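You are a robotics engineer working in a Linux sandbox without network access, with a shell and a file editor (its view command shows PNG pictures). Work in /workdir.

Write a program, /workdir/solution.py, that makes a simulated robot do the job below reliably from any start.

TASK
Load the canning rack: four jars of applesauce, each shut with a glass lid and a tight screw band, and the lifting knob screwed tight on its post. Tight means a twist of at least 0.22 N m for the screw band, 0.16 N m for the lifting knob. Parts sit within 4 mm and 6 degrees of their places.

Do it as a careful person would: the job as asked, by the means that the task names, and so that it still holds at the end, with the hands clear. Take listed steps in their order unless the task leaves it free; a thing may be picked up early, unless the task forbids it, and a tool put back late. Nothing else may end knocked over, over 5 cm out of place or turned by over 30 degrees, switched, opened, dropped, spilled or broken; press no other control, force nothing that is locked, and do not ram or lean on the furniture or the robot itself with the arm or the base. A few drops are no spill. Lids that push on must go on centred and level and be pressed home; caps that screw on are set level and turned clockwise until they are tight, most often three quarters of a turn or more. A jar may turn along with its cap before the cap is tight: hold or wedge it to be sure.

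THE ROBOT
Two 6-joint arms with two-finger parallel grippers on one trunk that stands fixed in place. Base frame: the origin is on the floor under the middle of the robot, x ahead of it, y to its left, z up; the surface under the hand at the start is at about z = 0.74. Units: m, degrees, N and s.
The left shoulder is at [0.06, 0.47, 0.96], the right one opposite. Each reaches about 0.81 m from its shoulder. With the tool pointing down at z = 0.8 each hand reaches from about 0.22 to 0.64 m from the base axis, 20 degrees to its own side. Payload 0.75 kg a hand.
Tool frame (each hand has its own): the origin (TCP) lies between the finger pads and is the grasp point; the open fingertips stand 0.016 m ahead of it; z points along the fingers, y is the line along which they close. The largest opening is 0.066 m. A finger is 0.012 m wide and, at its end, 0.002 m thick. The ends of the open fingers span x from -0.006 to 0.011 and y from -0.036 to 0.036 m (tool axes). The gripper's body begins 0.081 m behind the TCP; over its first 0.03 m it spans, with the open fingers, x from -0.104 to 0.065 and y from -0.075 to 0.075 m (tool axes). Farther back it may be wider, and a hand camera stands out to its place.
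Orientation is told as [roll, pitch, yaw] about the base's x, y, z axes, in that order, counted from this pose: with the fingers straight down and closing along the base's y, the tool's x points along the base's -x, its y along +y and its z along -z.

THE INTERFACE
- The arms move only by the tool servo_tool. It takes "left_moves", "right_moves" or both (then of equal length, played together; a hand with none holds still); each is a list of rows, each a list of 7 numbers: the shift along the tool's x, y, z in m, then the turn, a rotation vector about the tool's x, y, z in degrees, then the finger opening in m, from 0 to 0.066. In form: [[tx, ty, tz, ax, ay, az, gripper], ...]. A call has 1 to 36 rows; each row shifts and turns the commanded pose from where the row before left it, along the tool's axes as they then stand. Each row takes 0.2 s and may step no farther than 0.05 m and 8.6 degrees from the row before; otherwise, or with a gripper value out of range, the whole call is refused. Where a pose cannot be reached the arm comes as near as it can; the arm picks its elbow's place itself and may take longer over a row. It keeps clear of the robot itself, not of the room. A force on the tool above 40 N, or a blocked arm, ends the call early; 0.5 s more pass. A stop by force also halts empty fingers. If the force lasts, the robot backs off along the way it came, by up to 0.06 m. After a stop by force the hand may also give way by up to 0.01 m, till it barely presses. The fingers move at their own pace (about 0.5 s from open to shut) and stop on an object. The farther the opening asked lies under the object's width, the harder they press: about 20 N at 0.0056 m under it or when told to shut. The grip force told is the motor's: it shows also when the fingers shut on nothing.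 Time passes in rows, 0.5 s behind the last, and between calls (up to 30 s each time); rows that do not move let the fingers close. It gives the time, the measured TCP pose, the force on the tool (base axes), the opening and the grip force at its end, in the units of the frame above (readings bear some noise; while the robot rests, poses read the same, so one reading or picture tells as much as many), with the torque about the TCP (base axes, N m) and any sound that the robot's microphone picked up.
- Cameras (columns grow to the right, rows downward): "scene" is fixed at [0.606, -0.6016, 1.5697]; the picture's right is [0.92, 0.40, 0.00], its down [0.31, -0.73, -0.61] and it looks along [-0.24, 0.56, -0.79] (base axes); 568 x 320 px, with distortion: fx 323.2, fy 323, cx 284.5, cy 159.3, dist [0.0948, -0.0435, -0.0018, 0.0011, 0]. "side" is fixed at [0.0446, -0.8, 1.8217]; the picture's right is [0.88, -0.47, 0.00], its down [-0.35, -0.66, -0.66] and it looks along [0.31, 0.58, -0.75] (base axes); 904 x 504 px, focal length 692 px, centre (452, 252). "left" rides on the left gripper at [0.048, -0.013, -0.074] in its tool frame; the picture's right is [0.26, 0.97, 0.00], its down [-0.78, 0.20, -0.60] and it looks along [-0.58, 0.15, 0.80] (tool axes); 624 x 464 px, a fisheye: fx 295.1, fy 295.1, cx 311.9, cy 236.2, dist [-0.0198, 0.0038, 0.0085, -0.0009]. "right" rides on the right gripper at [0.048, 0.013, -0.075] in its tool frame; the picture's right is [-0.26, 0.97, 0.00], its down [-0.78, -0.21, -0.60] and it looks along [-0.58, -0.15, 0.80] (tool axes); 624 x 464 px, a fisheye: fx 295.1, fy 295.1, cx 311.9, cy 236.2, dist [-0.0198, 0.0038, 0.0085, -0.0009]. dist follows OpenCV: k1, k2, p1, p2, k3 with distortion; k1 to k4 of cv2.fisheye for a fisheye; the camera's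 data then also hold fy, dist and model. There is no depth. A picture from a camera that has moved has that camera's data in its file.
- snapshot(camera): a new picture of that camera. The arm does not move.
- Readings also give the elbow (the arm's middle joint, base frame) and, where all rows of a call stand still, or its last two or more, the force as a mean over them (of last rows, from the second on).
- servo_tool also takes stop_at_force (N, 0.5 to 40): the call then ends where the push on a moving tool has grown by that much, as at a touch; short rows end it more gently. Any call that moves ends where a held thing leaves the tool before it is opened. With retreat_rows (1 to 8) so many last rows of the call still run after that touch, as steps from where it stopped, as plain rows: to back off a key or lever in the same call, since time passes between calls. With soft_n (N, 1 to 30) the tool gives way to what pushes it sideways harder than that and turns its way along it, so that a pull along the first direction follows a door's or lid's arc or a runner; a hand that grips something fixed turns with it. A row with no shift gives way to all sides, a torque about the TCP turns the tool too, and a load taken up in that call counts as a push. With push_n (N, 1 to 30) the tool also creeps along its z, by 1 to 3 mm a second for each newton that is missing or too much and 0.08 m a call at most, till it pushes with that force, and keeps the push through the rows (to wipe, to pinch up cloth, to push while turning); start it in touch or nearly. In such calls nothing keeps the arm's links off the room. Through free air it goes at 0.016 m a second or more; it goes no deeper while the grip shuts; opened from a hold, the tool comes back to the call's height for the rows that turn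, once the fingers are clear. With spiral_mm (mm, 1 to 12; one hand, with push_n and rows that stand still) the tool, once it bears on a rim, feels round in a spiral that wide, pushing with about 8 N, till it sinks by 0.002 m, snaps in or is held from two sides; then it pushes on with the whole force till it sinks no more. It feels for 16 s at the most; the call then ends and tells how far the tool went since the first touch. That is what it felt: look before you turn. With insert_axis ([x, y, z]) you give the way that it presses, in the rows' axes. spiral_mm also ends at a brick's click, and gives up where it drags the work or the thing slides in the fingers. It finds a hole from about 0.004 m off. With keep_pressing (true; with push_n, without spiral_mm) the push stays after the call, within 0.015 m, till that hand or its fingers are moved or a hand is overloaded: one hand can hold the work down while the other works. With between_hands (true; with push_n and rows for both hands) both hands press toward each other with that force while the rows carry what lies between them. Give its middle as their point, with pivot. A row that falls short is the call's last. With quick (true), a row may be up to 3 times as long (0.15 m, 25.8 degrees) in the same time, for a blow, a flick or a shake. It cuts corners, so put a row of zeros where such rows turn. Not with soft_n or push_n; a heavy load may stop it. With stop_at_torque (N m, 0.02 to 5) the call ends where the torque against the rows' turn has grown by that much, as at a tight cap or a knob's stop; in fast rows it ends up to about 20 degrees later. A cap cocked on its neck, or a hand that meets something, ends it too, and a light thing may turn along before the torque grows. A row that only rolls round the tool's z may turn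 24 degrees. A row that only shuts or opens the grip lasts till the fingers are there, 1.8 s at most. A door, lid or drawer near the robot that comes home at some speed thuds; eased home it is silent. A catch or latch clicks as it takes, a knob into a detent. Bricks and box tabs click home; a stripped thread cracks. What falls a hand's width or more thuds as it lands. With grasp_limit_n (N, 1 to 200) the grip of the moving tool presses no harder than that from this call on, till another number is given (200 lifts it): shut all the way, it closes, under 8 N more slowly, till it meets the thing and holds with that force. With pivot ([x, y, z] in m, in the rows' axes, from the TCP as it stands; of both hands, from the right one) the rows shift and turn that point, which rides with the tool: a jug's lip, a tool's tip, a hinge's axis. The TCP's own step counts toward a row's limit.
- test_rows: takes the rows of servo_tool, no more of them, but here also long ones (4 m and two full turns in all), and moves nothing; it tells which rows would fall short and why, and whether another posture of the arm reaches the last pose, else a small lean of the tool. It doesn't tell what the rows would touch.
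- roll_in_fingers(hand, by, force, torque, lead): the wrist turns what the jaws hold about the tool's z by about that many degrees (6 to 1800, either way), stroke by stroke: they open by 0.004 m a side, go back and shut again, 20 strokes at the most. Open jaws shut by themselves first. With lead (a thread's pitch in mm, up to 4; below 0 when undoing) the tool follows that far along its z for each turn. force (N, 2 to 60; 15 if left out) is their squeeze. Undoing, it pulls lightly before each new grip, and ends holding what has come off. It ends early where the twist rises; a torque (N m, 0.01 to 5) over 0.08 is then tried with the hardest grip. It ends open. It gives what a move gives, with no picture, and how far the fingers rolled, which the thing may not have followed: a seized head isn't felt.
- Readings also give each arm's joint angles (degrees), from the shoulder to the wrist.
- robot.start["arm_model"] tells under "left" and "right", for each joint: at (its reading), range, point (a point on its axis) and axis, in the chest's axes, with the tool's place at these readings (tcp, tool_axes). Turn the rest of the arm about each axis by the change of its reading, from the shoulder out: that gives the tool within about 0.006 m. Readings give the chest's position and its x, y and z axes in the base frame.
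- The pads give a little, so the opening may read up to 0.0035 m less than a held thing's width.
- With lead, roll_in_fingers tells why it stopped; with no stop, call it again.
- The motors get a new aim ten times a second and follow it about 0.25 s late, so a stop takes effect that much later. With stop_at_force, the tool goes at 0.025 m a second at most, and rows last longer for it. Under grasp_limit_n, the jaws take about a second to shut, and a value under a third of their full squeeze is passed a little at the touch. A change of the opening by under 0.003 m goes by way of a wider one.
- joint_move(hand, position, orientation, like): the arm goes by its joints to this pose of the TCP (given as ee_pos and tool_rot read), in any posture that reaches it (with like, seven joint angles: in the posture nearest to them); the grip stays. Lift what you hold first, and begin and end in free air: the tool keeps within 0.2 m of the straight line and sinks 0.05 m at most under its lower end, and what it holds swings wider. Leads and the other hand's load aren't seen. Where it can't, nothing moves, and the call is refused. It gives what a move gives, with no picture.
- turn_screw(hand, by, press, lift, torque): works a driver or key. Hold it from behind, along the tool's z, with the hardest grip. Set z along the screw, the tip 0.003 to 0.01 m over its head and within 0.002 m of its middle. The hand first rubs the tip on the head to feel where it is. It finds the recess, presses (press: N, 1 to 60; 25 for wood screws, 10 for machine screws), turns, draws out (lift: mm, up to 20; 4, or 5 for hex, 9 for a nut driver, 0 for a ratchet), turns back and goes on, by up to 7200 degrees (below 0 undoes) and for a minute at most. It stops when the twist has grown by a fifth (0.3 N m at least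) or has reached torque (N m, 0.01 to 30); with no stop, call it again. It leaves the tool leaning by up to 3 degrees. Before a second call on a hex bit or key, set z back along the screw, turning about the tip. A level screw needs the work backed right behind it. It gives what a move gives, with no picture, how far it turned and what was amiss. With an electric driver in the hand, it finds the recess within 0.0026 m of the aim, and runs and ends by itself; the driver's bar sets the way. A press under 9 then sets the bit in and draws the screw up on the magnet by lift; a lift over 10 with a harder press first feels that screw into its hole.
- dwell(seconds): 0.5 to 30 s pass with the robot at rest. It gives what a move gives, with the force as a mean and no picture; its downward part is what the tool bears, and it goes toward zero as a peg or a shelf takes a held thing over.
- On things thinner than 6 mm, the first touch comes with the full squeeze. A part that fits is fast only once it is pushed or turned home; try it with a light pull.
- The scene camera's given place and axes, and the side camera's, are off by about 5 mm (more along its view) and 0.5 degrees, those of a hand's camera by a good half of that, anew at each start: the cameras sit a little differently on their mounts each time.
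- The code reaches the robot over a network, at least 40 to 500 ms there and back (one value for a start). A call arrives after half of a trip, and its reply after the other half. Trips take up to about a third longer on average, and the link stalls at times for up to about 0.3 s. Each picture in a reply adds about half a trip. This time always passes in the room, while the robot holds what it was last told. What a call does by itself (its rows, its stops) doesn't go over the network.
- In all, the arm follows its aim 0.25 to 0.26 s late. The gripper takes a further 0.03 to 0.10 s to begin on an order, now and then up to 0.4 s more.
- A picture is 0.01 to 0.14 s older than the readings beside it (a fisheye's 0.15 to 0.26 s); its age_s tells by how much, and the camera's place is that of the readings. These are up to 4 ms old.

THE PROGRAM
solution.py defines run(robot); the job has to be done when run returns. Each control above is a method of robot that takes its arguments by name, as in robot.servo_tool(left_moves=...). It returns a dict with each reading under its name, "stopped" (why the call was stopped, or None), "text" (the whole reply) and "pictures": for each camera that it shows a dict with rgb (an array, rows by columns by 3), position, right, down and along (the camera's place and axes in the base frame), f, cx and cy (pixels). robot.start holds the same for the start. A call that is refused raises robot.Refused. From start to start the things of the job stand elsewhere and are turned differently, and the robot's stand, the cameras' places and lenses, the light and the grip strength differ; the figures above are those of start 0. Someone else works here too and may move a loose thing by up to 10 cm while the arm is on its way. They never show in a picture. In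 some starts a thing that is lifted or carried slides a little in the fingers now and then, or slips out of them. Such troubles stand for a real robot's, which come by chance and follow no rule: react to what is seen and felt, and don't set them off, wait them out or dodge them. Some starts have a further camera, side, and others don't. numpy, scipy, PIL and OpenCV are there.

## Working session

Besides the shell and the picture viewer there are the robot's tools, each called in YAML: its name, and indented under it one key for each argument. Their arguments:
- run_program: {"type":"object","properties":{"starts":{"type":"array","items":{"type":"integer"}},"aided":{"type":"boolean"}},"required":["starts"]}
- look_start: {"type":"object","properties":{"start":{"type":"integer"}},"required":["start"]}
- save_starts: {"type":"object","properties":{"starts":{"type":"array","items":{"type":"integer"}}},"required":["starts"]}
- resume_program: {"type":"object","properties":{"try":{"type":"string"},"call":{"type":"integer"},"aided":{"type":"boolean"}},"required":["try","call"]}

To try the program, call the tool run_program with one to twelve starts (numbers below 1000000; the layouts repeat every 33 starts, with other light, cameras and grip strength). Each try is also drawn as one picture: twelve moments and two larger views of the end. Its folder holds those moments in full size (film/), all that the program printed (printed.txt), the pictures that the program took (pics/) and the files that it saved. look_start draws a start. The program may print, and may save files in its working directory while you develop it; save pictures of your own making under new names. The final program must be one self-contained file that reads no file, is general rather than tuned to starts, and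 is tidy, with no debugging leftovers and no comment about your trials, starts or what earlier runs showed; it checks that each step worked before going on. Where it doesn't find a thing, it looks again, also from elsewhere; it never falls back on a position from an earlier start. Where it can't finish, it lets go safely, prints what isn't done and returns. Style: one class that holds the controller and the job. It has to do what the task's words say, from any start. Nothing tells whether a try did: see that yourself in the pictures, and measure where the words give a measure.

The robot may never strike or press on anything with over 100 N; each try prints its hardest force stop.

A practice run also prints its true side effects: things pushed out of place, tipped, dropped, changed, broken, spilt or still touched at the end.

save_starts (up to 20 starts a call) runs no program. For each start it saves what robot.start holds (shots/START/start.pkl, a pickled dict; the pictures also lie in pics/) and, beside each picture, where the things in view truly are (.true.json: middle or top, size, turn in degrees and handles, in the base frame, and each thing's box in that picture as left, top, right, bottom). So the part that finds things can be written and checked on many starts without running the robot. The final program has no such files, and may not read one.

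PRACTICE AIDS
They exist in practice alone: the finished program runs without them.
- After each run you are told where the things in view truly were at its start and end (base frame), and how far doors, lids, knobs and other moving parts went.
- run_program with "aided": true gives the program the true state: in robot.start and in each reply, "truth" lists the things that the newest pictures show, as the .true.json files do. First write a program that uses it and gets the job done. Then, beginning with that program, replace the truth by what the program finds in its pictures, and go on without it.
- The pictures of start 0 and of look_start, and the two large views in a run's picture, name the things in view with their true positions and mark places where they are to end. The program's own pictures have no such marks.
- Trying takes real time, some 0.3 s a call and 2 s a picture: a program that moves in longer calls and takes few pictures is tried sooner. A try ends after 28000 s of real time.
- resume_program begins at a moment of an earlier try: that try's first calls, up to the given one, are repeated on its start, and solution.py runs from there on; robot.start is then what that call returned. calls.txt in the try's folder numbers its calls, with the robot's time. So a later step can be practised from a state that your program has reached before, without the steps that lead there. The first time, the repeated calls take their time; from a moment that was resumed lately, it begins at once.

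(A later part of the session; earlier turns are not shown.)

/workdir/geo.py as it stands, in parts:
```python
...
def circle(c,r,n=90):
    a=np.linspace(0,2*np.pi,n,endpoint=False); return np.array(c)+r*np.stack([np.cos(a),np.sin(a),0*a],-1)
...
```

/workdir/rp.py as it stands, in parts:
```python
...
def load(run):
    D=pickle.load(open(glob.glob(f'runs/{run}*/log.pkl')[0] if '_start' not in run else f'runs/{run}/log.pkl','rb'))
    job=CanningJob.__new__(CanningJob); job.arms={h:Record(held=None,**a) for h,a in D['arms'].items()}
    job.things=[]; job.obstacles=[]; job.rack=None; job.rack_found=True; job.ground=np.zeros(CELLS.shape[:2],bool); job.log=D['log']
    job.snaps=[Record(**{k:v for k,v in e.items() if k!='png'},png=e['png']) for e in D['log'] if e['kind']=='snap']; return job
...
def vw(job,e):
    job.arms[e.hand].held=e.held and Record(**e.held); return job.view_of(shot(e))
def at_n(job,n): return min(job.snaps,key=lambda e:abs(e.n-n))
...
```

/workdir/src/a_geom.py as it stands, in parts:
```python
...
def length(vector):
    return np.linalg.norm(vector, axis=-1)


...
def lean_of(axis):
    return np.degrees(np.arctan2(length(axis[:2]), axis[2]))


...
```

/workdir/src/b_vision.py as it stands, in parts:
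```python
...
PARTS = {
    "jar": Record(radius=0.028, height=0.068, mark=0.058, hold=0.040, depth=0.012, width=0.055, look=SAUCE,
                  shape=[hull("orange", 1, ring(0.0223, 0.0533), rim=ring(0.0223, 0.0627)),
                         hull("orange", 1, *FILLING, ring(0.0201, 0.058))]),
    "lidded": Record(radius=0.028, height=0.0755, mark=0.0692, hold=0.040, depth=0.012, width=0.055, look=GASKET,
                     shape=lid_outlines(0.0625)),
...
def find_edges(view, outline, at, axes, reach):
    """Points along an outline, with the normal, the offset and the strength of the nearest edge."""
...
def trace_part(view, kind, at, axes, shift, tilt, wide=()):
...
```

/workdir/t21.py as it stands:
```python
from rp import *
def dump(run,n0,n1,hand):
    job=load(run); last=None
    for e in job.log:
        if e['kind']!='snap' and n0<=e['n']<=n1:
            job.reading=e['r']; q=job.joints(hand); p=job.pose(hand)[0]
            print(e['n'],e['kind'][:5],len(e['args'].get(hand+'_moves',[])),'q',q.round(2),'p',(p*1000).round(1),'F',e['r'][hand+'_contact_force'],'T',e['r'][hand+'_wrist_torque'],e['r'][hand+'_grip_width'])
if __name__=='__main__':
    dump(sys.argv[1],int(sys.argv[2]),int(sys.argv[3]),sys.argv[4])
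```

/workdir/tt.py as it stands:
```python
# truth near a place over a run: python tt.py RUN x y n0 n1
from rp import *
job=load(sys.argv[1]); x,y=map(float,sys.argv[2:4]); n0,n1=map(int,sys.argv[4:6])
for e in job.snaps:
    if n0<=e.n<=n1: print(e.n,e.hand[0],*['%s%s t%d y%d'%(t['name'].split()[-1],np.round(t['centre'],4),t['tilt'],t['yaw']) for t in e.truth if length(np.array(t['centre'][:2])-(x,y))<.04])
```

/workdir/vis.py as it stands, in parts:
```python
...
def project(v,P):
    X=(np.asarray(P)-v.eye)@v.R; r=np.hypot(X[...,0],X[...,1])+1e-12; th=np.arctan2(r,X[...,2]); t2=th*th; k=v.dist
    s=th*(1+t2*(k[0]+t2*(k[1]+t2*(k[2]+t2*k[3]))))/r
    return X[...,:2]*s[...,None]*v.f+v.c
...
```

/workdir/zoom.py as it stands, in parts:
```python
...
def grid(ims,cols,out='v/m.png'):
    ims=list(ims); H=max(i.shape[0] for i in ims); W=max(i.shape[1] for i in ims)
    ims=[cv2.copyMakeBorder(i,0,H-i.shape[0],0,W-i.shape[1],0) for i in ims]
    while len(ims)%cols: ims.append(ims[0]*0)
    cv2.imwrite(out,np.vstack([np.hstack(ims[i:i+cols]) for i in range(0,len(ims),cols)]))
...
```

View /workdir/v/m.png

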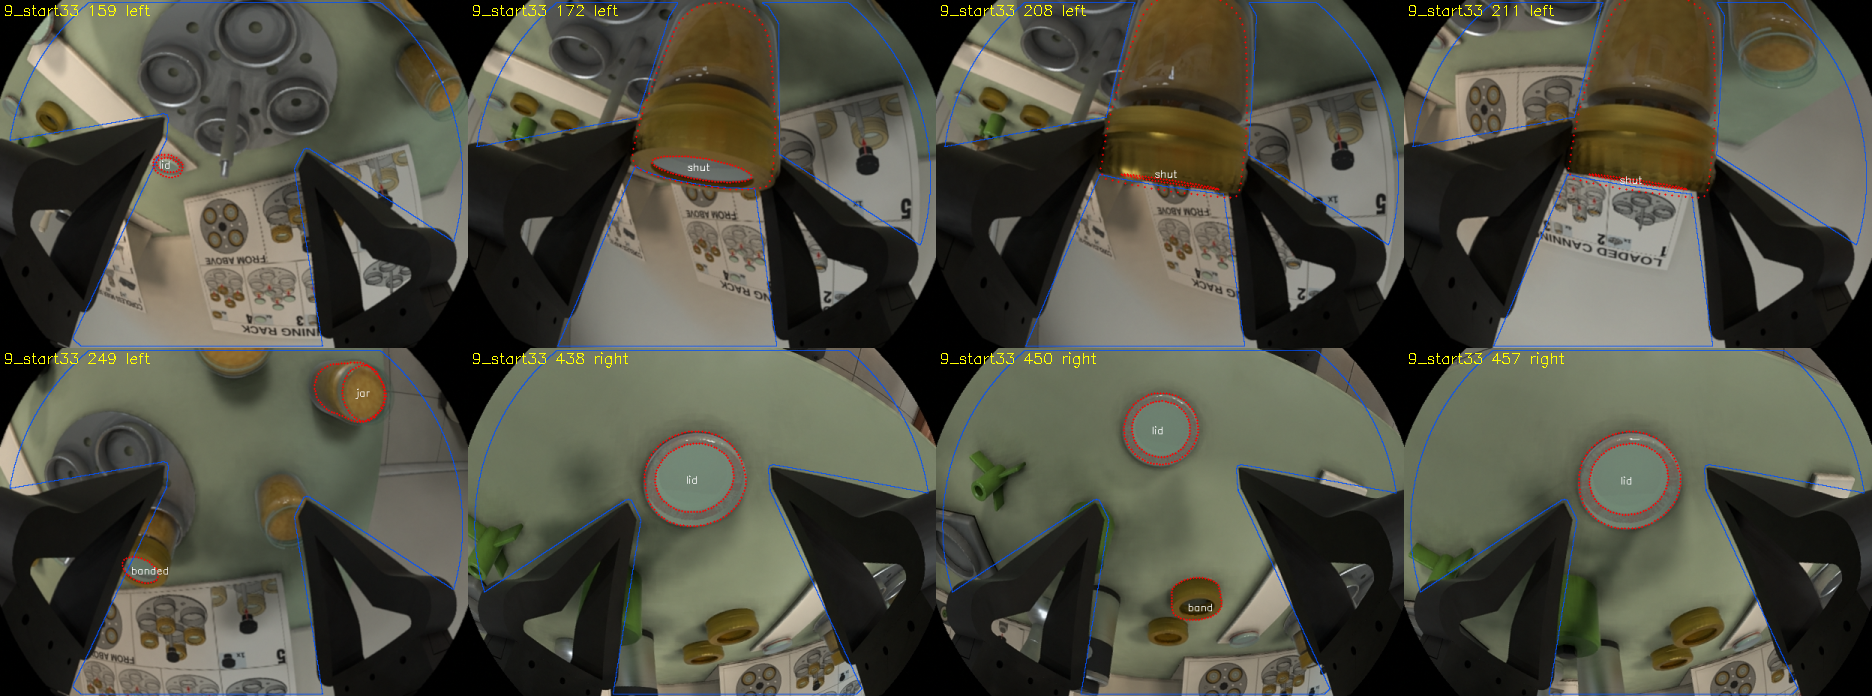

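```bash
cd /workdir && python tt.py 029_start33 0.325 0.01 60 175 | cut -c1-200; python tt.py 029_start33 0.6 0.04 240 470 | cut -c1-200 | tail -3; sed -n 28,54p runs/029_start33/ev.txt | cut -c1-170
```

```text
64 r jar[0.329 0.009 0.774] t0 y-130
66 r jar[0.329 0.009 0.774] t0 y-130
68 r jar[0.329 0.009 0.774] t0 y-130
75 r jar[0.329 0.009 0.774] t0 y-130
80 r lid[0.343 0.036 0.878] t6 y-94 jar[0.329 0.009 0.774] t0 y-130
90 r lid[0.33  0.01  0.809] t0 y-94 jar[0.329 0.01  0.774] t0 y-130
93 r lid[0.33  0.01  0.809] t0 y-94 jar[0.329 0.01  0.774] t0 y-130
96 r lid[0.33  0.01  0.809] t0 y-94 jar[0.329 0.01  0.774] t0 y-130
100 r lid[0.33  0.01  0.809] t0 y-94 jar[0.329 0.01  0.774] t0 y-130 band[0.343 0.035 0.896] t6 y-83
108 r lid[0.328 0.01  0.809] t0 y-95 jar[0.328 0.01  0.774] t0 y-130 band[0.328 0.01  0.813] t0 y-83
111 r lid[0.328 0.01  0.809] t0 y-95 jar[0.328 0.01  0.774] t0 y-130 band[0.328 0.01  0.813] t0 y-83
116 r lid[0.328 0.01  0.809] t0 y-95 jar[0.328 0.01  0.774] t0 y-130 band[0.328 0.01  0.813] t0 y-83
129 l lid[0.328 0.008 0.868] t0 y-92 jar[0.328 0.009 0.832] t0 y-129 band[0.328 0.009 0.872] t0 y-82
155 r lid[0.328 0.006 0.809] t0 y-89 jar[0.328 0.007 0.774] t0 y-127 band[0.328 0.007 0.81 ] t0 y0
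159 l lid[0.328 0.006 0.809] t0 y-89 jar[0.328 0.007 0.774] t0 y-127 band[0.328 0.007 0.81 ] t0 y0
162 l lid[0.328 0.006 0.809] t0 y-89 jar[0.328 0.007 0.774] t0 y-127 band[0.328 0.007 0.81 ] t0 y0
168 l lid[0.328 0.006 0.809] t0 y-89 jar[0.328 0.007 0.774] t0 y-127 band[0.328 0.007 0.81 ] t0 y0
172 l
448 r lid[0.603 0.042 0.814] t0 y-98 jar[0.603 0.042 0.779] t0 y-136 band[0.603 0.042 0.815] t0 y-9
450 r lid[0.603 0.042 0.814] t0 y-98 jar[0.603 0.042 0.779] t0 y-136 band[0.603 0.042 0.815] t0 y-9
457 r lid[0.603 0.042 0.814] t0 y-98 jar[0.603 0.042 0.779] t0 y-136 band[0.603 0.042 0.815] t0 y-9
  95   218   settle r [0.2 0.8 0.7]
  97   222   lower r [-0.2  0.2  0.8] F [-3.2, -3.1, -1.7]
  98   223   grip r 0.0552 33.5
 100   228   inhand band True [ 4.2 -1.  19.8] lean6.8 err[-2.  -0.9 -0.1] tilt6
 100   228   seen lidded[0.327 0.009 0.74 ] err[-1.9 -1.2  0.1] tilt0
 102   233   settle r [ 0.1  0.  -0.5]
 104   239   lower r [0.3 1.3 1.6] F [-0.7, 0.1, 4.4]
 108   245   seen banded[0.326 0.009 0.743] err[-2.2 -1.1  2.6] tilt0
 108   245  screw_band banded[0.326 0.009 0.743]
 111   248   seen banded[0.326 0.01  0.743] err[-1.8 -0.3  2.8] tilt0
 115   260   settle r [-0.6 -0.2  1.4]
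 118   266   lower r [ 0.6 -1.  -4.1] F [3.9, 4.7, -0.6]
 119   267   grip r 0.0547 33.1
 120   271   roll r 320 q6 159 T 0.02 z0.8156 F [1.4, 2.3, 0.2] 0.0547 False
 124   280   grip r 0.0552 33.0
 125   281   roll r 40 q6 -119 T -0.01 z0.8134 F [1.8, 4.6, 0.3] 0.0552 False
 132   299   settle l [ 0.1 -0.1  0.9]
 134   303   grip l 0.0519 32.7
 134   303   side [0.3285 0.008  0.8308] jar [0.328, 0.008, 0.833] F [0.2, 0.1, -0.2] [2.0, 4.1, -3.1]
 136   319   roll r 279 q6 159 T 0.08 z0.8729 F [-5.8, -11.1, -10.7] 0.0548 False
 137   320   roll r 3 q6 162 T 0.06 z0.8729 F [-5.2, -10.2, -8.3] 0.0548 False
 141   328   grip r 0.0548 33.0
 142   328   STOP stopped in row 2 (right hand): the torque grew by the amount asked; the commanded pose is now the measured one
 142   328   roll r 320 q6 -158 T -0.39 z0.8675 F [-2.6, -3.8, -0.2] 0.0549 True
 143   329   roll r 3 q6 -158 T 0.24 z0.8675 F [2.2, 1.9, -1.0] 0.0546 False
 144   330   roll r 3 q6 -157 T 0.71 z0.8673 F [-0.7, 0.1, -0.3] 0.055 False
 145   331   end_hoist
```

```bash
cd /workdir && sed -n 5,11p runs/029_start52/ev.txt | cut -c1-170; echo; sed -n 52,125p runs/029_start73/ev.txt | cut -c1-170
```

```text
  36    69  carry_out PLAN left jar[0.328 0.152 0.74 ]->table [ 0.3  -0.05  0.74] t5 y0/0 c13.1
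  41    96   seen jar[0.328 0.153 0.74 ] err[ 3.3 -0.4  0.2] tilt0
  43   101   settle l [ 0.4 -0.6  0.8]
  45   107   lower l [-0.6 -0.3  0.1] F [-1.1, 0.9, -1.2]
  46   108   grip l 0.0549 23.5
  48   112   inhand jar False [ 7.7  0.  44.6] lean2.7 err[ 3.7 -4.  27.9] tilt2
  48   112  TROUBLE the jar has slipped

 155   358   STOP stopped in row 31 (right hand): the torque grew by the amount asked; the commanded pose is now the measured on
 155   358   roll r 279 q6 23 T -0.16 z0.8713 F [-0.9, -0.2, -0.7] 0.0542 True
 156   359   roll r 3 q6 25 T 0.11 z0.8709 F [4.6, 5.6, 2.6] 0.0542 False
 157   360   roll r 3 q6 27 T 0.13 z0.8704 F [5.9, 7.0, 4.4] 0.0542 False
 158   361   roll r 3 q6 31 T 0.03 z0.8699 F [3.5, 4.8, 1.6] 0.0542 False
 159   362   STOP stopped in row 4 (right hand): the torque grew by the amount asked; the commanded pose is now the measured one
 159   362   roll r 128 q6 47 T -0.12 z0.8696 F [-1.2, -1.2, -1.7] 0.0542 True
 160   363   roll r 3 q6 49 T 0.07 z0.8694 F [3.8, 5.8, 0.3] 0.0542 False
 161   364   STOP stopped in row 3 (right hand): the torque grew by the amount asked; the commanded pose is now the measured one
 161   364   roll r 110 q6 55 T -0.21 z0.8693 F [0.4, 0.4, -1.7] 0.0545 True
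 162   365   roll r 3 q6 55 T 0.29 z0.8692 F [4.2, 5.0, 0.3] 0.0545 False
 163   366   roll r 3 q6 57 T 0.54 z0.8692 F [-6.2, -7.6, -4.0] 0.0545 False
 164   367   end_hoist
 168   380    lower r [2.1 0.8 0.7] F [4.4, 4.9, 3.1]
 175   394   seen shut[ 0.382 -0.013  0.74 ] err[ 0.2 -0.8  0. ] tilt0
 175   394  carry_out PLAN left shut[ 0.382 -0.013  0.74 ]->rack [ 0.559 -0.006  0.745] t35 y-10/0 c-100.4
 179   404   rack True [ 0.6073 -0.0515  0.74  ] 1.3 err[ 1.3 -0.5  0.5] tilt0
 182   410   seen shut[ 0.384 -0.015  0.739] err[ 1.7 -3.  -0.7] tilt0
 184   415   settle l [-0.6  0.6 -0.4]
 186   419   lower l [-1.  -0.8 -0. ] F [-3.3, 3.8, -0.7]
 187   421   grip l 0.055 30.7
 188   424   STOP stopped in row 13 (left hand): the held thing left the tool; the commanded pose is now the measured one
 188   424  TROUBLE stopped in row 13 (left hand): the held thing left the tool; the commanded pose is now the measured one
 188   424  recover
 191   430   roll l 2 q6 0 T -0.01 z0.9161 F [6.1, -6.0, 1.5] 0.0658 False
 191   430  carry_out PLAN left jar[0.505 0.185 0.74 ]->table [ 0.375 -0.013  0.74 ] t5 y10/0 c17.1
 194   434   seen jar[0.505 0.185 0.74 ] err[ 2.3 -0.7  0.1] tilt0
 201   453   settle l [-0.1 -0.5  0.1]
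 203   458   lower l [ 0.4 -0.3  0.2] F [0.4, -1.2, -1.0]
 204   460   grip l 0.055 30.2
 206   464   inhand jar True [10.3  0.4 42.7] lean1.1 err[0.3 0.9 1.6] tilt2
 208   470   settle l [ 0.5  2.  -1.5]
 210   474   lower l [ 1.4 -2.6  3.1] F [-4.1, 7.9, -0.8]
 214   481   seen jar[ 0.377 -0.017  0.74 ] err[ 0.8 -0.6  0.1] tilt0
 214   481  carry_out PLAN right banded[ 0.391 -0.089  0.739]->table [ 0.388 -0.125  0.74 ] t0 y20/0 c14.7
 219   492   seen banded[ 0.389 -0.087  0.74 ] err[ 0.5 -1.  -0.1] tilt0
 222   500   settle r [-0.7 -0.5 -0.4]
 224   506   lower r [-0.4 -0.6 -2.6] F [-0.1, -0.7, -2.0]
 225   508   grip r 0.0543 30.3
 227   511   inhand banded True [ 7.5  1.6 41.7] lean4.4 err[-2.1 -1.6  1.1] tilt0
 227   511  TROUBLE the place is taken
 227   511  recover
 229   514   inhand banded True [ 7.5  1.6 41.7] lean2.3 err[-2.  -0.4 -0.3] tilt5
 232   522   settle r [ 0.2 -0.6 -0.8]
 234   527   lower r [1.2 0.6 2.1] F [-5.7, -4.4, -2.2]
 236   531  screw_band banded[ 0.464 -0.112  0.741]
 239   535   seen banded[ 0.467 -0.111  0.74 ] err[ 0.1 -0.9  0.5] tilt0
 242   543   settle r [-0.6  0.1 -1.3]
 246   552   lower r [-0.1 -0.1 -0.1] F [-5.6, -4.0, -0.4]
 247   554   grip r 0.0551 30.2
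 248   558   roll r 320 q6 159 T 0.04 z0.8158 F [2.9, 3.3, -0.2] 0.0551 False
 252   566   grip r 0.0557 29.3
 253   567   roll r 40 q6 -119 T -0.01 z0.8175 F [3.0, 1.0, 0.4] 0.0557 False
 259   582   settle l [-0.3 -0.8 -0.7]
 261   588   grip l 0.0532 29.7
 261   588   side [ 0.4714 -0.1074  0.8596] jar [0.47, -0.107, 0.864] F [1.3, -1.1, -0.9] [3.1, 2.2, -1.6]
 263   601   STOP stopped in row 20 (right hand): the torque grew by the amount asked; the commanded pose is now the measured on
 263   601   roll r 279 q6 158 T -0.13 z0.9078 F [-6.0, -6.1, -5.1] 0.0557 True
 264   602   roll r 3 q6 159 T 0.32 z0.9076 F [-3.3, -2.7, -1.8] 0.0557 False
 268   610   grip r 0.055 30.0
 269   612   STOP stopped in row 2 (right hand): the torque grew by the amount asked; the commanded pose is now the measured one
 269   612   roll r 320 q6 -158 T -0.33 z0.9053 F [-6.1, -4.9, 0.0] 0.055 True
 270   612   roll r 3 q6 -158 T 0.33 z0.9044 F [3.7, 3.1, 0.9] 0.0549 False
 271   613   roll r 3 q6 -156 T 0.59 z0.9045 F [-7.9, -6.9, -0.9] 0.0552 False
 272   614   end_hoist
 276   627    lower r [-1.2  0.1 -0.4] F [-4.2, -4.8, 0.4]
 279   633    roll r 162 q6 0 T 0.02 z0.8470 F [0.7, 0.3, -1.4] 0.0662 False
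 280   636  recover
 280   636   end_hoist
 281   639    TEXT left hand out of reach, approached as far as the arm can: row 12 (row 12: joint 5 at its end (1 is at the shoulder); short by 0.01 m and 3.0 degrees)
 281   639   TROUBLE a pose is out of reach
 281   639  recover
 281   639   end_hoist
 285   650    roll r 1 q6 0 T 0.02 z0.8809 F [-5.1, -4.1, -1.7] 0.0662 False
```

```bash
cd /workdir && cat osim.py common.py && cat t20.py && python t21.py 029_start33 124 145 right
```

```text
import sys,time,pickle
exec(''.join(open(f'src/{n}.py').read() for n in('a_geom','b_vision','c_job')))
from common import truth
from multiprocessing import Pool
K={'preserving jar':'jar','glass lid':'lid','screw band':'band','lifting knob':'knob'}
class Sim(CanningJob):
    def __init__(s,n):
        T=truth(n); s.log=[]; s.chance=np.random.default_rng(0); s.knob_on=s.knob_tight=False; s.rack_found=True; s.things=[]; s.leaf=1
        g=lambda nm:([t for t in T if t['name']==nm]+[None])[0]
        r=g('canning rack'); c=np.array(r['centre']); s.rack=Record(kind='rack',at=np.r_[c[:2],TABLE],axes=about(Z,r['yaw'])); s.c=c
        b=g('lid board') or dict(centre=c+[-.02,-.175,0],yaw=90); bc=np.array(b['centre'])
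        for t in T:
            if t['name'] in K:
                k=K[t['name']]; ax=about(X,t['tilt']*(1 if t['centre'][1]<bc[1] else -1))
                s.things.append(Record(kind=k,at=np.array(t['centre'])-ax[:,2]*PARTS[k].height/2,axes=ax,sightings=5,range=.1,gauged=True))
        front=min(c[0]-.235,min(t.at[0] for t in s.things)-.042); left=max(c[1]+.29,max(t.at[1] for t in s.things)+.035)
        L=(CELLS-bc)@about(Z,b['yaw'])
        s.table=(CELLS[...,0]>front)&(CELLS[...,1]<left)&~((abs(L[...,0])<.035)&(abs(L[...,1])<.15))&~((CELLS[...,0]>c[0]+.2)&(abs(CELLS[...,1]-c[1]-.02)<.22))
        gh=g('gear head'); gh=np.array(gh['centre']) if gh else c+[-.08,-.42,0]; m=g('motor unit'); m=np.array(m['centre']) if m else gh+[.11,0,0]
        s.obstacles=[(*gh[:2],.028,.80),(*m[:2],.03,.87),(gh[0]-.043,gh[1]-.083,.03,.78)]
        s.obstacles+=[(x,y,.018,TABLE+min(.22,.015+1.5*(x-c[0]-.19))) for x in np.arange(c[0]+.2,c[0]+.34,.02) for y in np.arange(c[1]-.18,c[1]+.22,.02)]
        s.ground=np.zeros_like(s.table); s.upd()
    def upd(s): s.ground=s.ground|(s.table&~s.footprints(.002))
    def survey(s): raise RuntimeError('survey')
    def carry_out(s,p):
        t,g=p.thing,p.goal; at=place_of(g); gs=[]
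        for a,ax,y,wo in((t.at,t.axes,p.take,[t]),(at,np.eye(3),p.put,[t,g.base] if g.base.kind in JARS or t.kind=='knob' else [t])):
            P=placed(hand_points(jaws_for(t.kind)),*grip_pose(t.kind,a,ax,bearing(p.hand,a)+y,p.tilt)); gs.append(s.gap(P,wo))
            Q=P[abs(P[:,1]-s.c[1]-.02)<.22]
            if len(Q): s.leaf=min(s.leaf,((s.c[0]+.2+.75*(Q[:,2]-TABLE)-Q[:,0])*.8).min())
        s.log.append('%s%s%s%d%s'%(t.kind,{'table':'>T','rack':'>R'}.get(g.base.kind,''),p.hand[0].upper(),p.tilt,'!%d'%(min(gs)*1000) if min(gs)<.006 else ''))
        if g.base.kind in JARS: s.forget(t); g.base.kind='lidded' if t.kind=='lid' else 'banded'
        else: t.at=at; t.axes=np.eye(3)
        if t.kind=='knob' and g.base is s.rack: s.knob_on=True
        s.upd()
    def screw_band(s,j):
        p,a=s.side_pose(j); j.kind='shut'; s.log.append('S(%.2f,%.2f,h%d)'%(*j.at[:2],(p[2]-TABLE)*100-2.8))
    def drag_rack(s,goal):
        for t in s.things:
            if not s.in_rack(t) and distance_to_line(t.at,s.rack.at,goal)<RACK_RADIUS+PARTS[t.kind].radius+.008: return CanningJob.drag_rack(s,goal)
        s.log.append('DRAG%.2f'%length(goal-s.rack.at)); s.shift_rack(goal,s.rack.axes); s.upd()
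    def screw_knob(s,h): s.knob_tight=True
def one(n):
    s=Sim(n); t=time.time()
    try:
        for i in range(45):
            if not s.missing(): break
            s.step()
        else: s.log.append('LOOP')
    except RuntimeError as e: s.log.append('FAIL '+str(e))
    return n,s.log,s.leaf,time.time()-t
if __name__=='__main__':
    V='-v' in sys.argv; N=[int(a) for a in sys.argv[1:] if a!='-v']
    for n,log,leaf,t in Pool(2).imap(one,N or range(33)):
        import re
        odd=[l for l in log if '!' in l or l.startswith(('FAIL','LOOP','DRAG')) or re.match('(lid|band|knob|shut)>T',l) or re.search('[LR](40|45|50)',l)]
        print(n,len(log),'leaf%.3f'%leaf,'%ds'%t,' '.join(log if V else odd[:14]),'h',max([int(l[l.index('h')+1:-1]) for l in log if l.startswith('S(')]+[0]))
import json,glob,pickle,numpy as np,cv2
def truth(s):
    out=[]
    for f in sorted(glob.glob(f'shots/{s}/pics/*.true.json')):
        for t in json.load(open(f))['things']:
            if not any(o['name']==t['name'] and o['centre']==t['centre'] for o in out): out.append(t)
    return out
def start(s): return pickle.load(open(f'shots/{s}/start.pkl','rb'))
from osim import *
s=Sim(int(sys.argv[1]))
try:
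    while s.missing(): s.step()
except RuntimeError as e: print(e)
print(s.rack.at,turn_of(s.rack.axes),[(t.kind,t.at.round(3)) for t in s.things],[place_of(w).round(3) for w in s.empty_wells()])
for w in s.empty_wells():
    for h in SIDE: print(h,s.stance_costs(h,'shut',place_of(w),np.eye(3),[]).min(1).round(1))
k=s.known('knob')[0]; g=seat(s.rack,Z*.111,.006)
for h in SIDE:
    print(h,length((k.at-shoulder(h))[:2]),length((s.rack.at-shoulder(h))[:2]),'take',s.stance_costs(h,'knob',k.at,np.eye(3),[k]).min(1).round(1),'put',s.stance_costs(h,'knob',place_of(g),np.eye(3),[k,s.rack]).min(1).round(1))
cells,costs=s.spots(k); costs=costs+10*(length(cells-k.at)+length(cells-place_of(g)))
o=np.argsort(costs); ok=[i for i in range(0,len(o),3) if length((cells[o[i]]-shoulder('right'))[:2])<.56]; print(len(o),ok[:10])
124 servo 2 q [  61.47   60.59   48.79   -1.29   70.22 -159.29] p [325.5   8.2 812.1] F [-0.9, -1.1, -0.1] T [0.09, -0.02, 0.0] 0.0552
125 servo 3 q [  61.46   60.6    48.52   -1.25   70.32 -119.73] p [326.    9.1 813.4] F [1.8, 4.6, 0.3] T [-0.16, 0.09, -0.01] 0.0552
126 joint 0 q [  61.44   60.54   48.7    -1.2    70.11 -119.46] p [326.   9. 813.] F [1.5, 2.9, 0.3] T [-0.18, 0.1, 0.03] 0.0552
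127 servo 0 q [  61.45   60.62   48.62   -1.25   70.21 -119.43] p [326.    8.9 812.7] F [0.9, 2.3, 0.0] T [-0.14, 0.1, 0.0] 0.0552
128 servo 12 q [  61.44   57.2    43.8    -1.2    79.25 -119.62] p [325.5   8.1 870. ] F [6.0, 10.1, -2.1] T [-0.15, 0.08, -0.01] 0.0552
130 servo 0 q [  61.44   57.19   43.82   -1.25   79.32 -119.62] p [325.5   7.7 870. ] F [4.8, 8.6, -2.2] T [-0.1, 0.1, -0.03] 0.0552
131 servo 0 q [  61.43   57.07   43.99   -1.25   79.28 -119.63] p [325.4   7.3 870.3] F [3.9, 7.6, -2.0] T [-0.09, 0.09, -0.03] 0.0552
132 servo 0 q [  61.42   57.04   44.02   -1.25   79.27 -119.63] p [325.4   7.2 870.4] F [4.0, 5.9, -2.5] T [-0.08, 0.09, 0.01] 0.0552
133 servo 0 q [  61.39   56.93   44.16   -1.2    79.15 -119.67] p [325.5   7.1 870.7] F [3.0, 5.4, -3.1] T [-0.08, 0.06, -0.03] 0.0552
134 servo 0 q [  61.39   57.03   43.98   -1.2    79.23 -119.68] p [325.7   7.4 870.7] F [2.0, 4.1, -3.1] T [-0.05, 0.03, 0.0] 0.0548
135 servo 36 q [61.36 56.81 44.05 -1.29 79.32 59.41] p [326.1   6.9 872.5] F [-5.1, -11.1, -8.4] T [0.37, -0.07, 0.06] 0.0548
136 servo 20 q [ 61.33  56.92  43.76  -1.3   79.58 159.36] p [326.5   6.9 872.9] F [-5.8, -11.1, -10.7] T [0.24, -0.36, 0.08] 0.0548
137 servo 1 q [ 61.34  56.87  43.86  -1.35  79.48 162.49] p [326.5   6.9 872.9] F [-5.2, -10.2, -8.3] T [0.21, -0.32, 0.06] 0.0548
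138 servo 2 q [ 61.35  56.91  43.53  -1.19  79.62 162.96] p [326.4   8.  874.2] F [0.2, -0.9, -2.0] T [-0.06, 0.0, -0.02] 0.0661
139 servo 14 q [  61.39   56.91   43.31   -1.13   79.66 -159.4 ] p [326.3   9.  875.3] F [-2.2, -4.1, -3.7] T [0.19, -0.08, 0.0] 0.0661
140 servo 7 q [  61.29   56.71   45.21   -1.11   77.73 -160.07] p [326.3   7.3 867.5] F [-2.2, -3.4, -1.9] T [0.19, -0.01, -0.01] 0.0661
141 servo 2 q [  61.32   56.74   45.12   -1.2    77.81 -160.02] p [326.4   7.3 867.5] F [2.6, 4.5, -0.8] T [0.01, 0.09, 0.0] 0.0548
142 servo 36 q [  61.41   56.8    45.03   -1.31   77.94 -158.01] p [325.9   7.5 867.5] F [-2.6, -3.8, -0.2] T [0.05, -0.07, -0.39] 0.0549
143 servo 1 q [  61.4    56.81   45.01   -1.31   77.94 -158.12] p [326.    7.5 867.5] F [2.2, 1.9, -1.0] T [-0.23, -0.02, 0.24] 0.0546
144 servo 1 q [  61.45   56.89   44.89   -1.31   78.   -157.07] p [325.7   7.9 867.3] F [-0.7, 0.1, -0.3] T [-0.09, -0.07, 0.71] 0.055
145 servo 1 q [  61.43   56.88   44.91   -1.31   77.97 -157.79] p [325.9   7.8 867.3] F [-0.9, 0.7, 0.9] T [-0.1, 0.05, -0.48] 0.055
```

```bash
cd /workdir && grep -n "^ *2\(7[89]\|8[0-6]\)\b" runs/029_start73/calls.txt | cut -c1-260; python t21.py 029_start73 253 262 left | cut -c1-120;  python t21.py 029_start73 278 290 left | cut -c1-120; sed -n 138,152p runs/029_start38/ev.txt | cut -c1-200; sed -n 150,166p runs/029_start42/ev.txt | cut -c1-150; sed -n 20,27p runs/029_start50/ev.txt | cut -c1-150; sed -n 92,110p runs/029_start48/ev.txt | cut -c1-150;  sed -n 158,172p runs/029_start48/ev.txt | cut -c1-150
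```

```text
278:278 630.8 s servo_tool
279:279 633.0 s servo_tool
280:280 635.7 s servo_tool
281:281 638.9 s servo_tool
282:282 645.8 s servo_tool
283:283 646.9 s servo_tool
284:284 649.6 s servo_tool
285:285 650.4 s servo_tool
286:286 653.1 s servo_tool
253 servo 0 q [-14.13 -13.86 114.57   1.76  80.5   -3.53] p [ 269.8  419.6 1002.4] F [-0.5, 0.2, -1.1] T [-0.01, 0.01, 0
254 joint 0 q [-35.08  44.64  79.74  66.16 -57.16 -50.66] p [ 456.8   10.1 1009.5] F [-6.0, 4.1, 1.3] T [0.09, 0.02, 0.2
255 servo 10 q [-37.85  66.87  70.11  58.12 -62.15 -37.88] p [459.9 -22.8 861.7] F [-1.7, 0.5, -0.6] T [-0.04, -0.02, 0.
256 servo 0 q [-37.82  66.86  70.07  58.13 -62.18 -37.84] p [460.2 -22.7 862.1] F [-1.2, -0.6, 0.0] T [-0.03, -0.02, 0.0
258 servo 10 q [-40.53  71.05  60.26  58.46 -57.09 -42.33] p [468.2 -58.9 860.9] F [1.9, -3.1, -1.1] T [-0.06, 0.02, 0.0
259 servo 10 q [-40.61  71.24  60.53  57.87 -57.38 -41.94] p [467.2 -58.7 859. ] F [2.3, -1.8, -2.7] T [-0.14, 0.0, -0.0
260 servo 13 q [-44.11  77.84  45.54  60.04 -50.71 -48.86] p [ 471.4 -107.1  859.5] F [4.0, -3.7, -2.0] T [-0.12, 0.0, -
261 servo 2 q [-44.19  77.81  45.65  59.64 -50.62 -48.61] p [ 471.4 -107.4  859.6] F [1.3, -1.1, -0.9] T [0.02, -0.01, 0
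262 servo 0 q [-44.15  77.7   45.61  59.37 -50.72 -48.91] p [ 472.2 -107.3  862.1] F [3.3, -2.8, -0.6] T [0.06, 0.16, -0
278 servo 0 q [-37.92  67.3   70.12  58.07 -62.29 -38.88] p [458.5 -22.8 857.5] F [0.0, -0.9, -0.9] T [-0.01, 0.0, 0.02]
279 servo 0 q [-37.92  67.25  70.14  58.08 -62.27 -38.91] p [458.5 -22.8 857.9] F [0.6, 0.3, -1.6] T [-0.04, 0.04, 0.01]
280 servo 10 q [-34.84  46.77  78.53  66.71 -58.42 -52.69] p [458.7   8.4 997. ] F [-1.1, 0.5, -1.6] T [-0.09, 0.0, -0.0
281 servo 27 q [ -58.47   41.76   55.73   66.4  -104.64  -17.48] p [ 152.1   -9.3 1238.3] F [-4.2, 6.8, -0.5] T [0.03, 0
282 servo 31 q [-37.71  67.72  70.19  58.47 -61.79 -37.96] p [459.4 -20.7 850.4] F [1.9, -1.2, -1.5] T [-0.13, -0.02, -0
283 servo 0 q [-37.72  67.72  70.18  58.48 -61.78 -37.96] p [459.4 -20.8 850.4] F [2.2, -1.5, -1.7] T [-0.1, -0.01, -0.0
284 servo 0 q [-37.75  67.67  70.22  58.46 -61.75 -37.95] p [459.2 -20.9 850.6] F [1.3, -0.5, -1.4] T [-0.11, -0.04, -0.
285 servo 0 q [-37.73  67.71  70.12  58.6  -61.79 -38.05] p [459.2 -21.  850.6] F [1.0, -1.9, -1.7] T [-0.07, 0.01, -0.0
286 servo 10 q [-35.3   46.85  79.22  66.89 -57.8  -51.39] p [454.5   6.5 989.8] F [-0.8, -0.1, -1.0] T [0.02, 0.02, -0.
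287 joint 0 q [-14.06 -13.16 114.38   1.78  79.78  -3.47] p [ 273.6  419.  1000.6] F [4.3, -2.4, 1.3] T [-0.01, -0.2, 0.
288 servo 0 q [-14.04 -13.19 114.38   1.67  79.9   -3.44] p [ 273.1  418.8 1000.7] F [5.1, -1.5, 0.7] T [0.01, -0.2, -0.
289 servo 0 q [-13.95 -13.24 114.5    1.66  79.93  -3.34] p [ 272.5  419.3 1000.3] F [3.8, -1.7, 0.2] T [0.02, -0.16, -0
290 servo 0 q [-13.96 -13.26 114.54   1.66  79.91  -3.35] p [ 272.4  419.3 1000.2] F [4.4, -1.6, 1.2] T [0.0, -0.14, -0.
 329   757   STOP stopped in row 13 (right hand): the torque grew by the amount asked; the commanded pose is now the measured on
 329   757   roll r 319 q6 74 T -0.16 z0.9003 F [-0.8, -0.5, -0.9] 0.0551 True
 330   758   roll r 3 q6 74 T 0.39 z0.9002 F [-1.2, -2.1, -0.1] 0.0551 False
 331   759   end_hoist
 335   771    lower r [-0.8 -1.6  0.8] F [-4.0, -9.8, 0.2]
 339   779  recover
 339   779   end_hoist
 340   781    TEXT left hand out of reach, approached as far as the arm can: row 6 (row 6: joint 5 at its end (1 is at the shoulder); short by 0.019 m and 8.0 degrees)
 340   781   TROUBLE a pose is out of reach
 340   781  recover
 340   781   end_hoist
 344   790    roll r 1 q6 0 T 0.08 z0.8838 F [-1.5, -4.9, -1.9] 0.066 False
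 349   800   roll r 1 q6 0 T 0.04 z0.9168 F [-2.1, -4.9, -2.6] 0.066 False
 349   800  carry_out PLAN left shut[0.289 0.017 0.74 ]->rack [0.43  0.021 0.745] t5 y0/-40 c-90.8
 353   810   rack True [0.4745 0.0674 0.74  ] 1.5 err[-0.5  1.4  0.5] tilt0
 372  1016   settle r [-0.1  0.2  2.4]
 373  1020   lower r [-0.2  0.4  0.5] F [-0.7, -0.7, -0.5]
 377  1027   seen banded[ 0.339 -0.011  0.74 ] err[-1.2 -0.3  0.2] tilt0
 377  1027  screw_band banded[ 0.339 -0.011  0.74 ]
 380  1033   seen banded[ 0.338 -0.012  0.74 ] err[-1.6 -1.4 -0.5] tilt0
 382  1040   settle r [ 0.3 -0.1  2.2]
 385  1047   lower r [ 0.5 -0.3 -4.5] F [0.1, 1.7, -0.6]
 386  1049   grip r 0.0554 28.8
 387  1054   roll r 320 q6 159 T 0.05 z0.8101 F [-2.8, -3.8, -0.9] 0.0554 False
 391  1064   grip r 0.0536 29.4
 392  1066   roll r 40 q6 -119 T -0.01 z0.8066 F [-1.0, -3.1, 0.0] 0.0536 False
 396  1077  TROUBLE the jar has not come up with its band
 396  1077  recover
 396  1077   end_hoist
 399  1090    lower r [2.2 2.9 2.5] F [2.8, 4.5, 6.7]
 402  1097    roll r 119 q6 0 T 0.01 z0.8389 F [-0.1, -1.4, -0.9] 0.0662 False
 407  1110   roll r 0 q6 0 T 0.06 z0.8702 F [3.3, 4.0, 0.6] 0.0662 False
  75   202  carry_out PLAN right lid[ 0.29  -0.173  0.744]->jar [ 0.292 -0.053  0.803] t0 y0/0 c0.0
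  82   218   gauged lid[ 0.29  -0.174  0.747] lean24.7 err[-1.7 -2.   0.4] tilt24
  82   218  carry_out PLAN right lid[ 0.402 -0.206  0.745]->jar [ 0.292 -0.053  0.803] t0 y-10/0 c0.0
  85   228   settle r [-0.1  0.3  0.4]
  88   235   lower r [2.6 0.6 5.8] F [-6.5, -3.6, 12.4]
  88   235  TROUBLE the fingers do not get down beside the lid
  88   235  recover
  91   240  carry_out PLAN right lid[ 0.401 -0.207  0.746]->jar [ 0.292 -0.053  0.803] t0 y0/0 c0.0
 228   505   lower r [-0.6  1.7 -1.3] F [-2.0, -0.1, -1.6]
 229   507   grip r 0.0551 20.1
 231   511   inhand band True [ 5.1 -0.6 18.9] lean7.1 err[-1.1 -0.7 -0.1] tilt7
 231   511   seen lidded[ 0.338 -0.004  0.74 ] err[-1.4 -0.7 -0. ] tilt0
 234   519   settle r [-0.1  0.7  1.5]
 236   525   lower r [0.5 2.9 4.4] F [-4.7, -7.4, 0.1]
 239   529   inhand band True [ 5.7 -0.7 21.7] lean5.9 err[-2.1 -1.   0.6] tilt6
 241   532   inhand band True [ 5.6 -0.7 21.7] lean5.6 err[-2.1 -0.7 -0.1] tilt5
 243   534   inhand band True [ 5.7 -0.6 21.8] lean22.5 err[-1.8 -0.3 -0. ] tilt22
 245   538   inhand band True [ 5.6 -0.8 21.7] lean18.3 err[-2.  -0.7  0.2] tilt19
 245   538  TROUBLE the lidded is not where it was
 245   538  recover
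 247   541   inhand band True [ 5.8 -0.7 21.6] lean8.4 err[-1.6  0.3  0. ] tilt8
 252   553   STOP stopped in row 8 (right hand): the force on the tool passed its limit at 40 N (the readings are from after the
 252   553   TROUBLE stopped in row 8 (right hand): the force on the tool passed its limit at 40 N (the readings are from after the stop); the command
 252   553  recover
 254   557   inhand band True [ 2.1 -0.7 19.2] lean9.4 err[  0.8  -0.1 -17.6] tilt4
 261   575   settle r [-4.2  1.4 16.7]
 263   582   lower r [-0.3  0.7 14.7] F [-9.8, -12.1, 22.2]
 400   901   seen shut[ 0.415 -0.02   0.738] err[-0.9 -0.1 -1.6] tilt0
 402   907   settle l [0.2 0.6 0.1]
 405   913   lower l [-0.8 -0.4 -2. ] F [-3.4, 3.8, -1.7]
 406   914   grip l 0.055 20.4
 408   920   inhand shut True [26.  -0.3 71.6] lean3.0 err[-1.6 -0.1 -2. ] tilt1
 408   920   rack True [0.5137 0.0888 0.74  ] -0.9 err[-2.3 -1.2  0.5] tilt0
 412   930   settle l [ 0.  -0.1  0.2]
 413   934   lower l [ 0.9 -0.4 -0.2] F [2.2, -1.1, -2.0]
 417   940   seen shut[0.562 0.133 0.742] err[-0.7 -1.7 -3.2] tilt0
 417   940  carry_out PLAN right jar[ 0.326 -0.016  0.74 ]->table [ 0.338 -0.138  0.74 ] t0 y-20/0 c14.4
 428   960  TROUBLE the jar is not where it was
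 428   960  recover
 431   964  carry_out PLAN left jar[0.365 0.019 0.74 ]->table [ 0.338 -0.     0.74 ] t0 y-10/0 c12.5
 436   975   seen jar[0.366 0.016 0.74 ] err[-0.1 -3.2 -0. ] tilt0
 439   983   settle l [ 0.1 -0.4 -0.1]
```

```bash
cd /workdir && grep -h "gauged" runs/029_start*/ev.txt | cut -c1-120; cat tcal.py | head -40
```

```text
  68   157   gauged lid[ 0.529 -0.17   0.749] lean0.0 err[-2.1 -1.1  1.2] tilt0
 285   657   gauged lid[ 0.358 -0.336  0.739] lean9.6 err[-2.5 -1.4 -0.9] tilt0
 294   677   gauged lid[ 0.357 -0.132  0.752] lean25.0 err[-1.1 -0.1  3.8] tilt27
 450  1031   gauged lid[ 0.358 -0.336  0.739] lean8.8 err[-2.4 -1.4 -1. ] tilt0
  65   151   gauged lid[ 0.412 -0.113  0.747] lean0.0 err[-0.2  0.4 -0.7] tilt0
 211   486   gauged lid[ 0.296 -0.073  0.739] lean4.2 err[ 0.1 -0.5 -2.1] tilt5
 218   499   gauged lid[ 0.3   -0.209  0.739] lean0.0 err[-0.1 -0.4 -0.8] tilt0
 532  1214   gauged lid[ 0.59  -0.144  0.746] lean0.0 err[ 0.7 -0.1 -1.2] tilt0
  63   149   gauged lid[ 0.317 -0.023  0.741] lean0.0 err[-2.8  1.3  1.5] tilt0
  43   120   gauged lid[ 0.319 -0.087  0.739] lean0.0 err[-1.2 -2.3 -0.7] tilt0
 193   529   gauged lid[ 0.335 -0.192  0.744] lean9.5 err[-0.3 -1.4 -2. ] tilt21
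 336   919   gauged lid[ 0.726 -0.298  0.741] lean0.0 err[-3.  -1.2  1.1] tilt0
 515  1408   gauged lid[ 0.64  -0.177  0.747] lean25.3 err[-3.1 -1.5 -0.2] tilt24
  66   152   gauged lid[0.35  0.02  0.738] lean7.2 err[-1.1 -0.1 -1.1] tilt0
  73   165   gauged lid[ 0.536 -0.116  0.742] lean23.7 err[-1.5  1.  -4.1] tilt18
 463  1032   gauged lid[ 0.702 -0.171  0.74 ] lean0.0 err[-2.4 -1.   0.2] tilt0
  75   202   gauged lid[ 0.402 -0.206  0.745] lean9.6 err[-1.4 -1.2 -2.1] tilt0
  82   218   gauged lid[ 0.29  -0.174  0.747] lean24.7 err[-1.7 -2.   0.4] tilt24
  98   254   gauged lid[ 0.405 -0.206  0.748] lean0.0 err[-2.1 -1.   0.2] tilt0
 105   270   gauged lid[ 0.407 -0.308  0.737] lean9.4 err[-1.6 -0.8 -2.5] tilt0
 420  1103   gauged lid[ 0.557 -0.205  0.746] lean0.0 err[-1.8 -0.9 -1.9] tilt0
 524  1379   gauged lid[0.343 0.037 0.738] lean8.9 err[-1.9  0.5 -1.3] tilt0
  73   167   gauged lid[ 0.369 -0.284  0.739] lean9.7 err[-0.9 -0.8 -0.7] tilt0
  80   181   gauged lid[ 0.604 -0.231  0.748] lean0.0 err[-0.1 -0.6  0.8] tilt0
from tv import *
def calshape(items,mk,th,sh=(.001,.001,.0003),tl=.3,rounds=4,tsig=.002,show=True):
    th=np.array(th,float); th0=th.copy()
    for rd in range(rounds):
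        S=mk(th); H=np.eye(len(th))/tsig**2; g=-(th-th0)/tsig**2; fits=[]
        dS=[mk(th+2e-4*e) for e in np.eye(len(th))]
        for v,at,ax in items:
            f=trace([v],S,at,ax,sh,tl,pivot=.03,reaches=(6,4,3,3)); fits.append(f)
            A=[];B=[];r=[];w=[]
            for m,o in enumerate(S):
                P,sl,off,st,seen=find_edges(v,o,f.at,f.axes,3)
                W=o.points@f.axes.T+f.at; k=length(P[:,None]-W).argsort(1)[:,:2]
                dd=length(P[:,None]-W[k]); ww=dd[:,::-1]/(dd.sum(1)[:,None]+1e-12)
                B.append(np.stack([((((d[m].points-o.points)@f.axes.T/2e-4)[k]*ww[...,None]).sum(1)*sl).sum(1) for d in dS],1))
                A.append(np.hstack([sl,np.cross(P-f.at,sl)[:,:2]])); r.append(off); w.append(st/(1+(off/1.5)**2)**2)
            A,B,r,w=map(np.concatenate,(A,B,r,w)); sg=np.r_[np.broadcast_to(sh,3),np.radians([tl,tl])]; x=np.r_[f.at-at,0,0]
            Hi=np.linalg.inv(A.T@(A*w[:,None])+np.diag(sg**-2.)); Hab=A.T@(B*w[:,None]); ga=A.T@(w*r)-x/sg**2
            H+=B.T@(B*w[:,None])-Hab.T@Hi@Hab; g+=B.T@(w*r)-Hab.T@Hi@ga
        th=th+np.linalg.solve(H,g)
    if show: print(np.round(th*1000,2),'score',np.percentile([f.score for f in fits],[0,10,50]),'xy',np.percentile([length((f.at-i[1])[:2])*1000 for f,i in zip(fits,items)],[50,90,100]))
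    return th,fits
def big(v,shape,at,axes,txt='',half=100,k=1.5,ctr=.04):
    u,w=project(v,at+axes[:,2]*ctr).astype(int); im=cv2.copyMakeBorder(cv2.cvtColor(np.asarray(v.rgb),4),400,400,400,400,0)
    im=cv2.resize(im[w+400-half:w+400+half,u+400-half:u+400+half],None,fx=k,fy=k,interpolation=cv2.INTER_CUBIC)
    for o in shape:
        P,sl,off,st,seen=find_edges(v,o,at,axes,3)
        for p,f,s,e in zip(project(v,P),off,st,seen):
            cv2.circle(im,(int((p[0]-u+half+.5)*k),int((p[1]-w+half+.5)*k)),1,(255,0,0) if not e else (0,255,0) if s>.5 and abs(f)<1.4 else (0,0,255),-1)
    cv2.putText(im,txt,(2,12),0,.45,(0,255,255)); return im
```

```bash
cd /workdir && cat > t31.py <<'E'
from rp import *
def big(v,shape,at,axes,txt='',half=75,k=3,ctr=.006,dots=True):
    u,w=project(v,at+axes[:,2]*ctr).astype(int); im=cv2.copyMakeBorder(cv2.cvtColor(np.asarray(v.rgb),4),400,400,400,400,0)
    im=cv2.resize(im[w+400-half:w+400+half,u+400-half:u+400+half],None,fx=k,fy=k,interpolation=cv2.INTER_CUBIC)
    for o in shape if dots else ():
        P,sl,off,st,seen=find_edges(v,o,at,axes,3)
        for p,f,s,e in zip(project(v,P),off,st,seen):
            cv2.circle(im,(int((p[0]-u+half+.5)*k),int((p[1]-w+half+.5)*k)),1,(255,0,0) if not e else (0,255,0) if s>.5 and abs(f)<1.4 else (0,0,255),-1)
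    cv2.putText(im,txt,(2,12),0,.45,(0,255,255)); return im
if __name__=='__main__':
  job=load('029_start33'); ims=[]
  for ns,xy in (((446,448,450,457),(.36,-.335)),((290,292,294,299),(.357,-.132))):
    for n in ns:
        e=at_n(job,n); v=vw(job,e); t=min([t for t in e.truth if 'glass' in t['name']],key=lambda t:length(np.array(t['centre'][:2])-xy))
        lid=[x for x in e.things if x[0]=='lid' and length(x[1][:2]-xy)<.02][0]
        f=trace_part(v,'lid',lid[1],lid[2] if t['tilt'] else np.eye(3),(.004,.004,.0005),5 if t['tilt'] else .01)
        ims.append(big(v,PARTS['lid'].shape,f.at,f.axes,'%d tilt%d fit%.0f s%.2f'%(e.n,t['tilt'],lean_of(f.axes[:,2]),f.score)))
  grid(ims,4)
E
python t31.py
```

```text
(no output)
```

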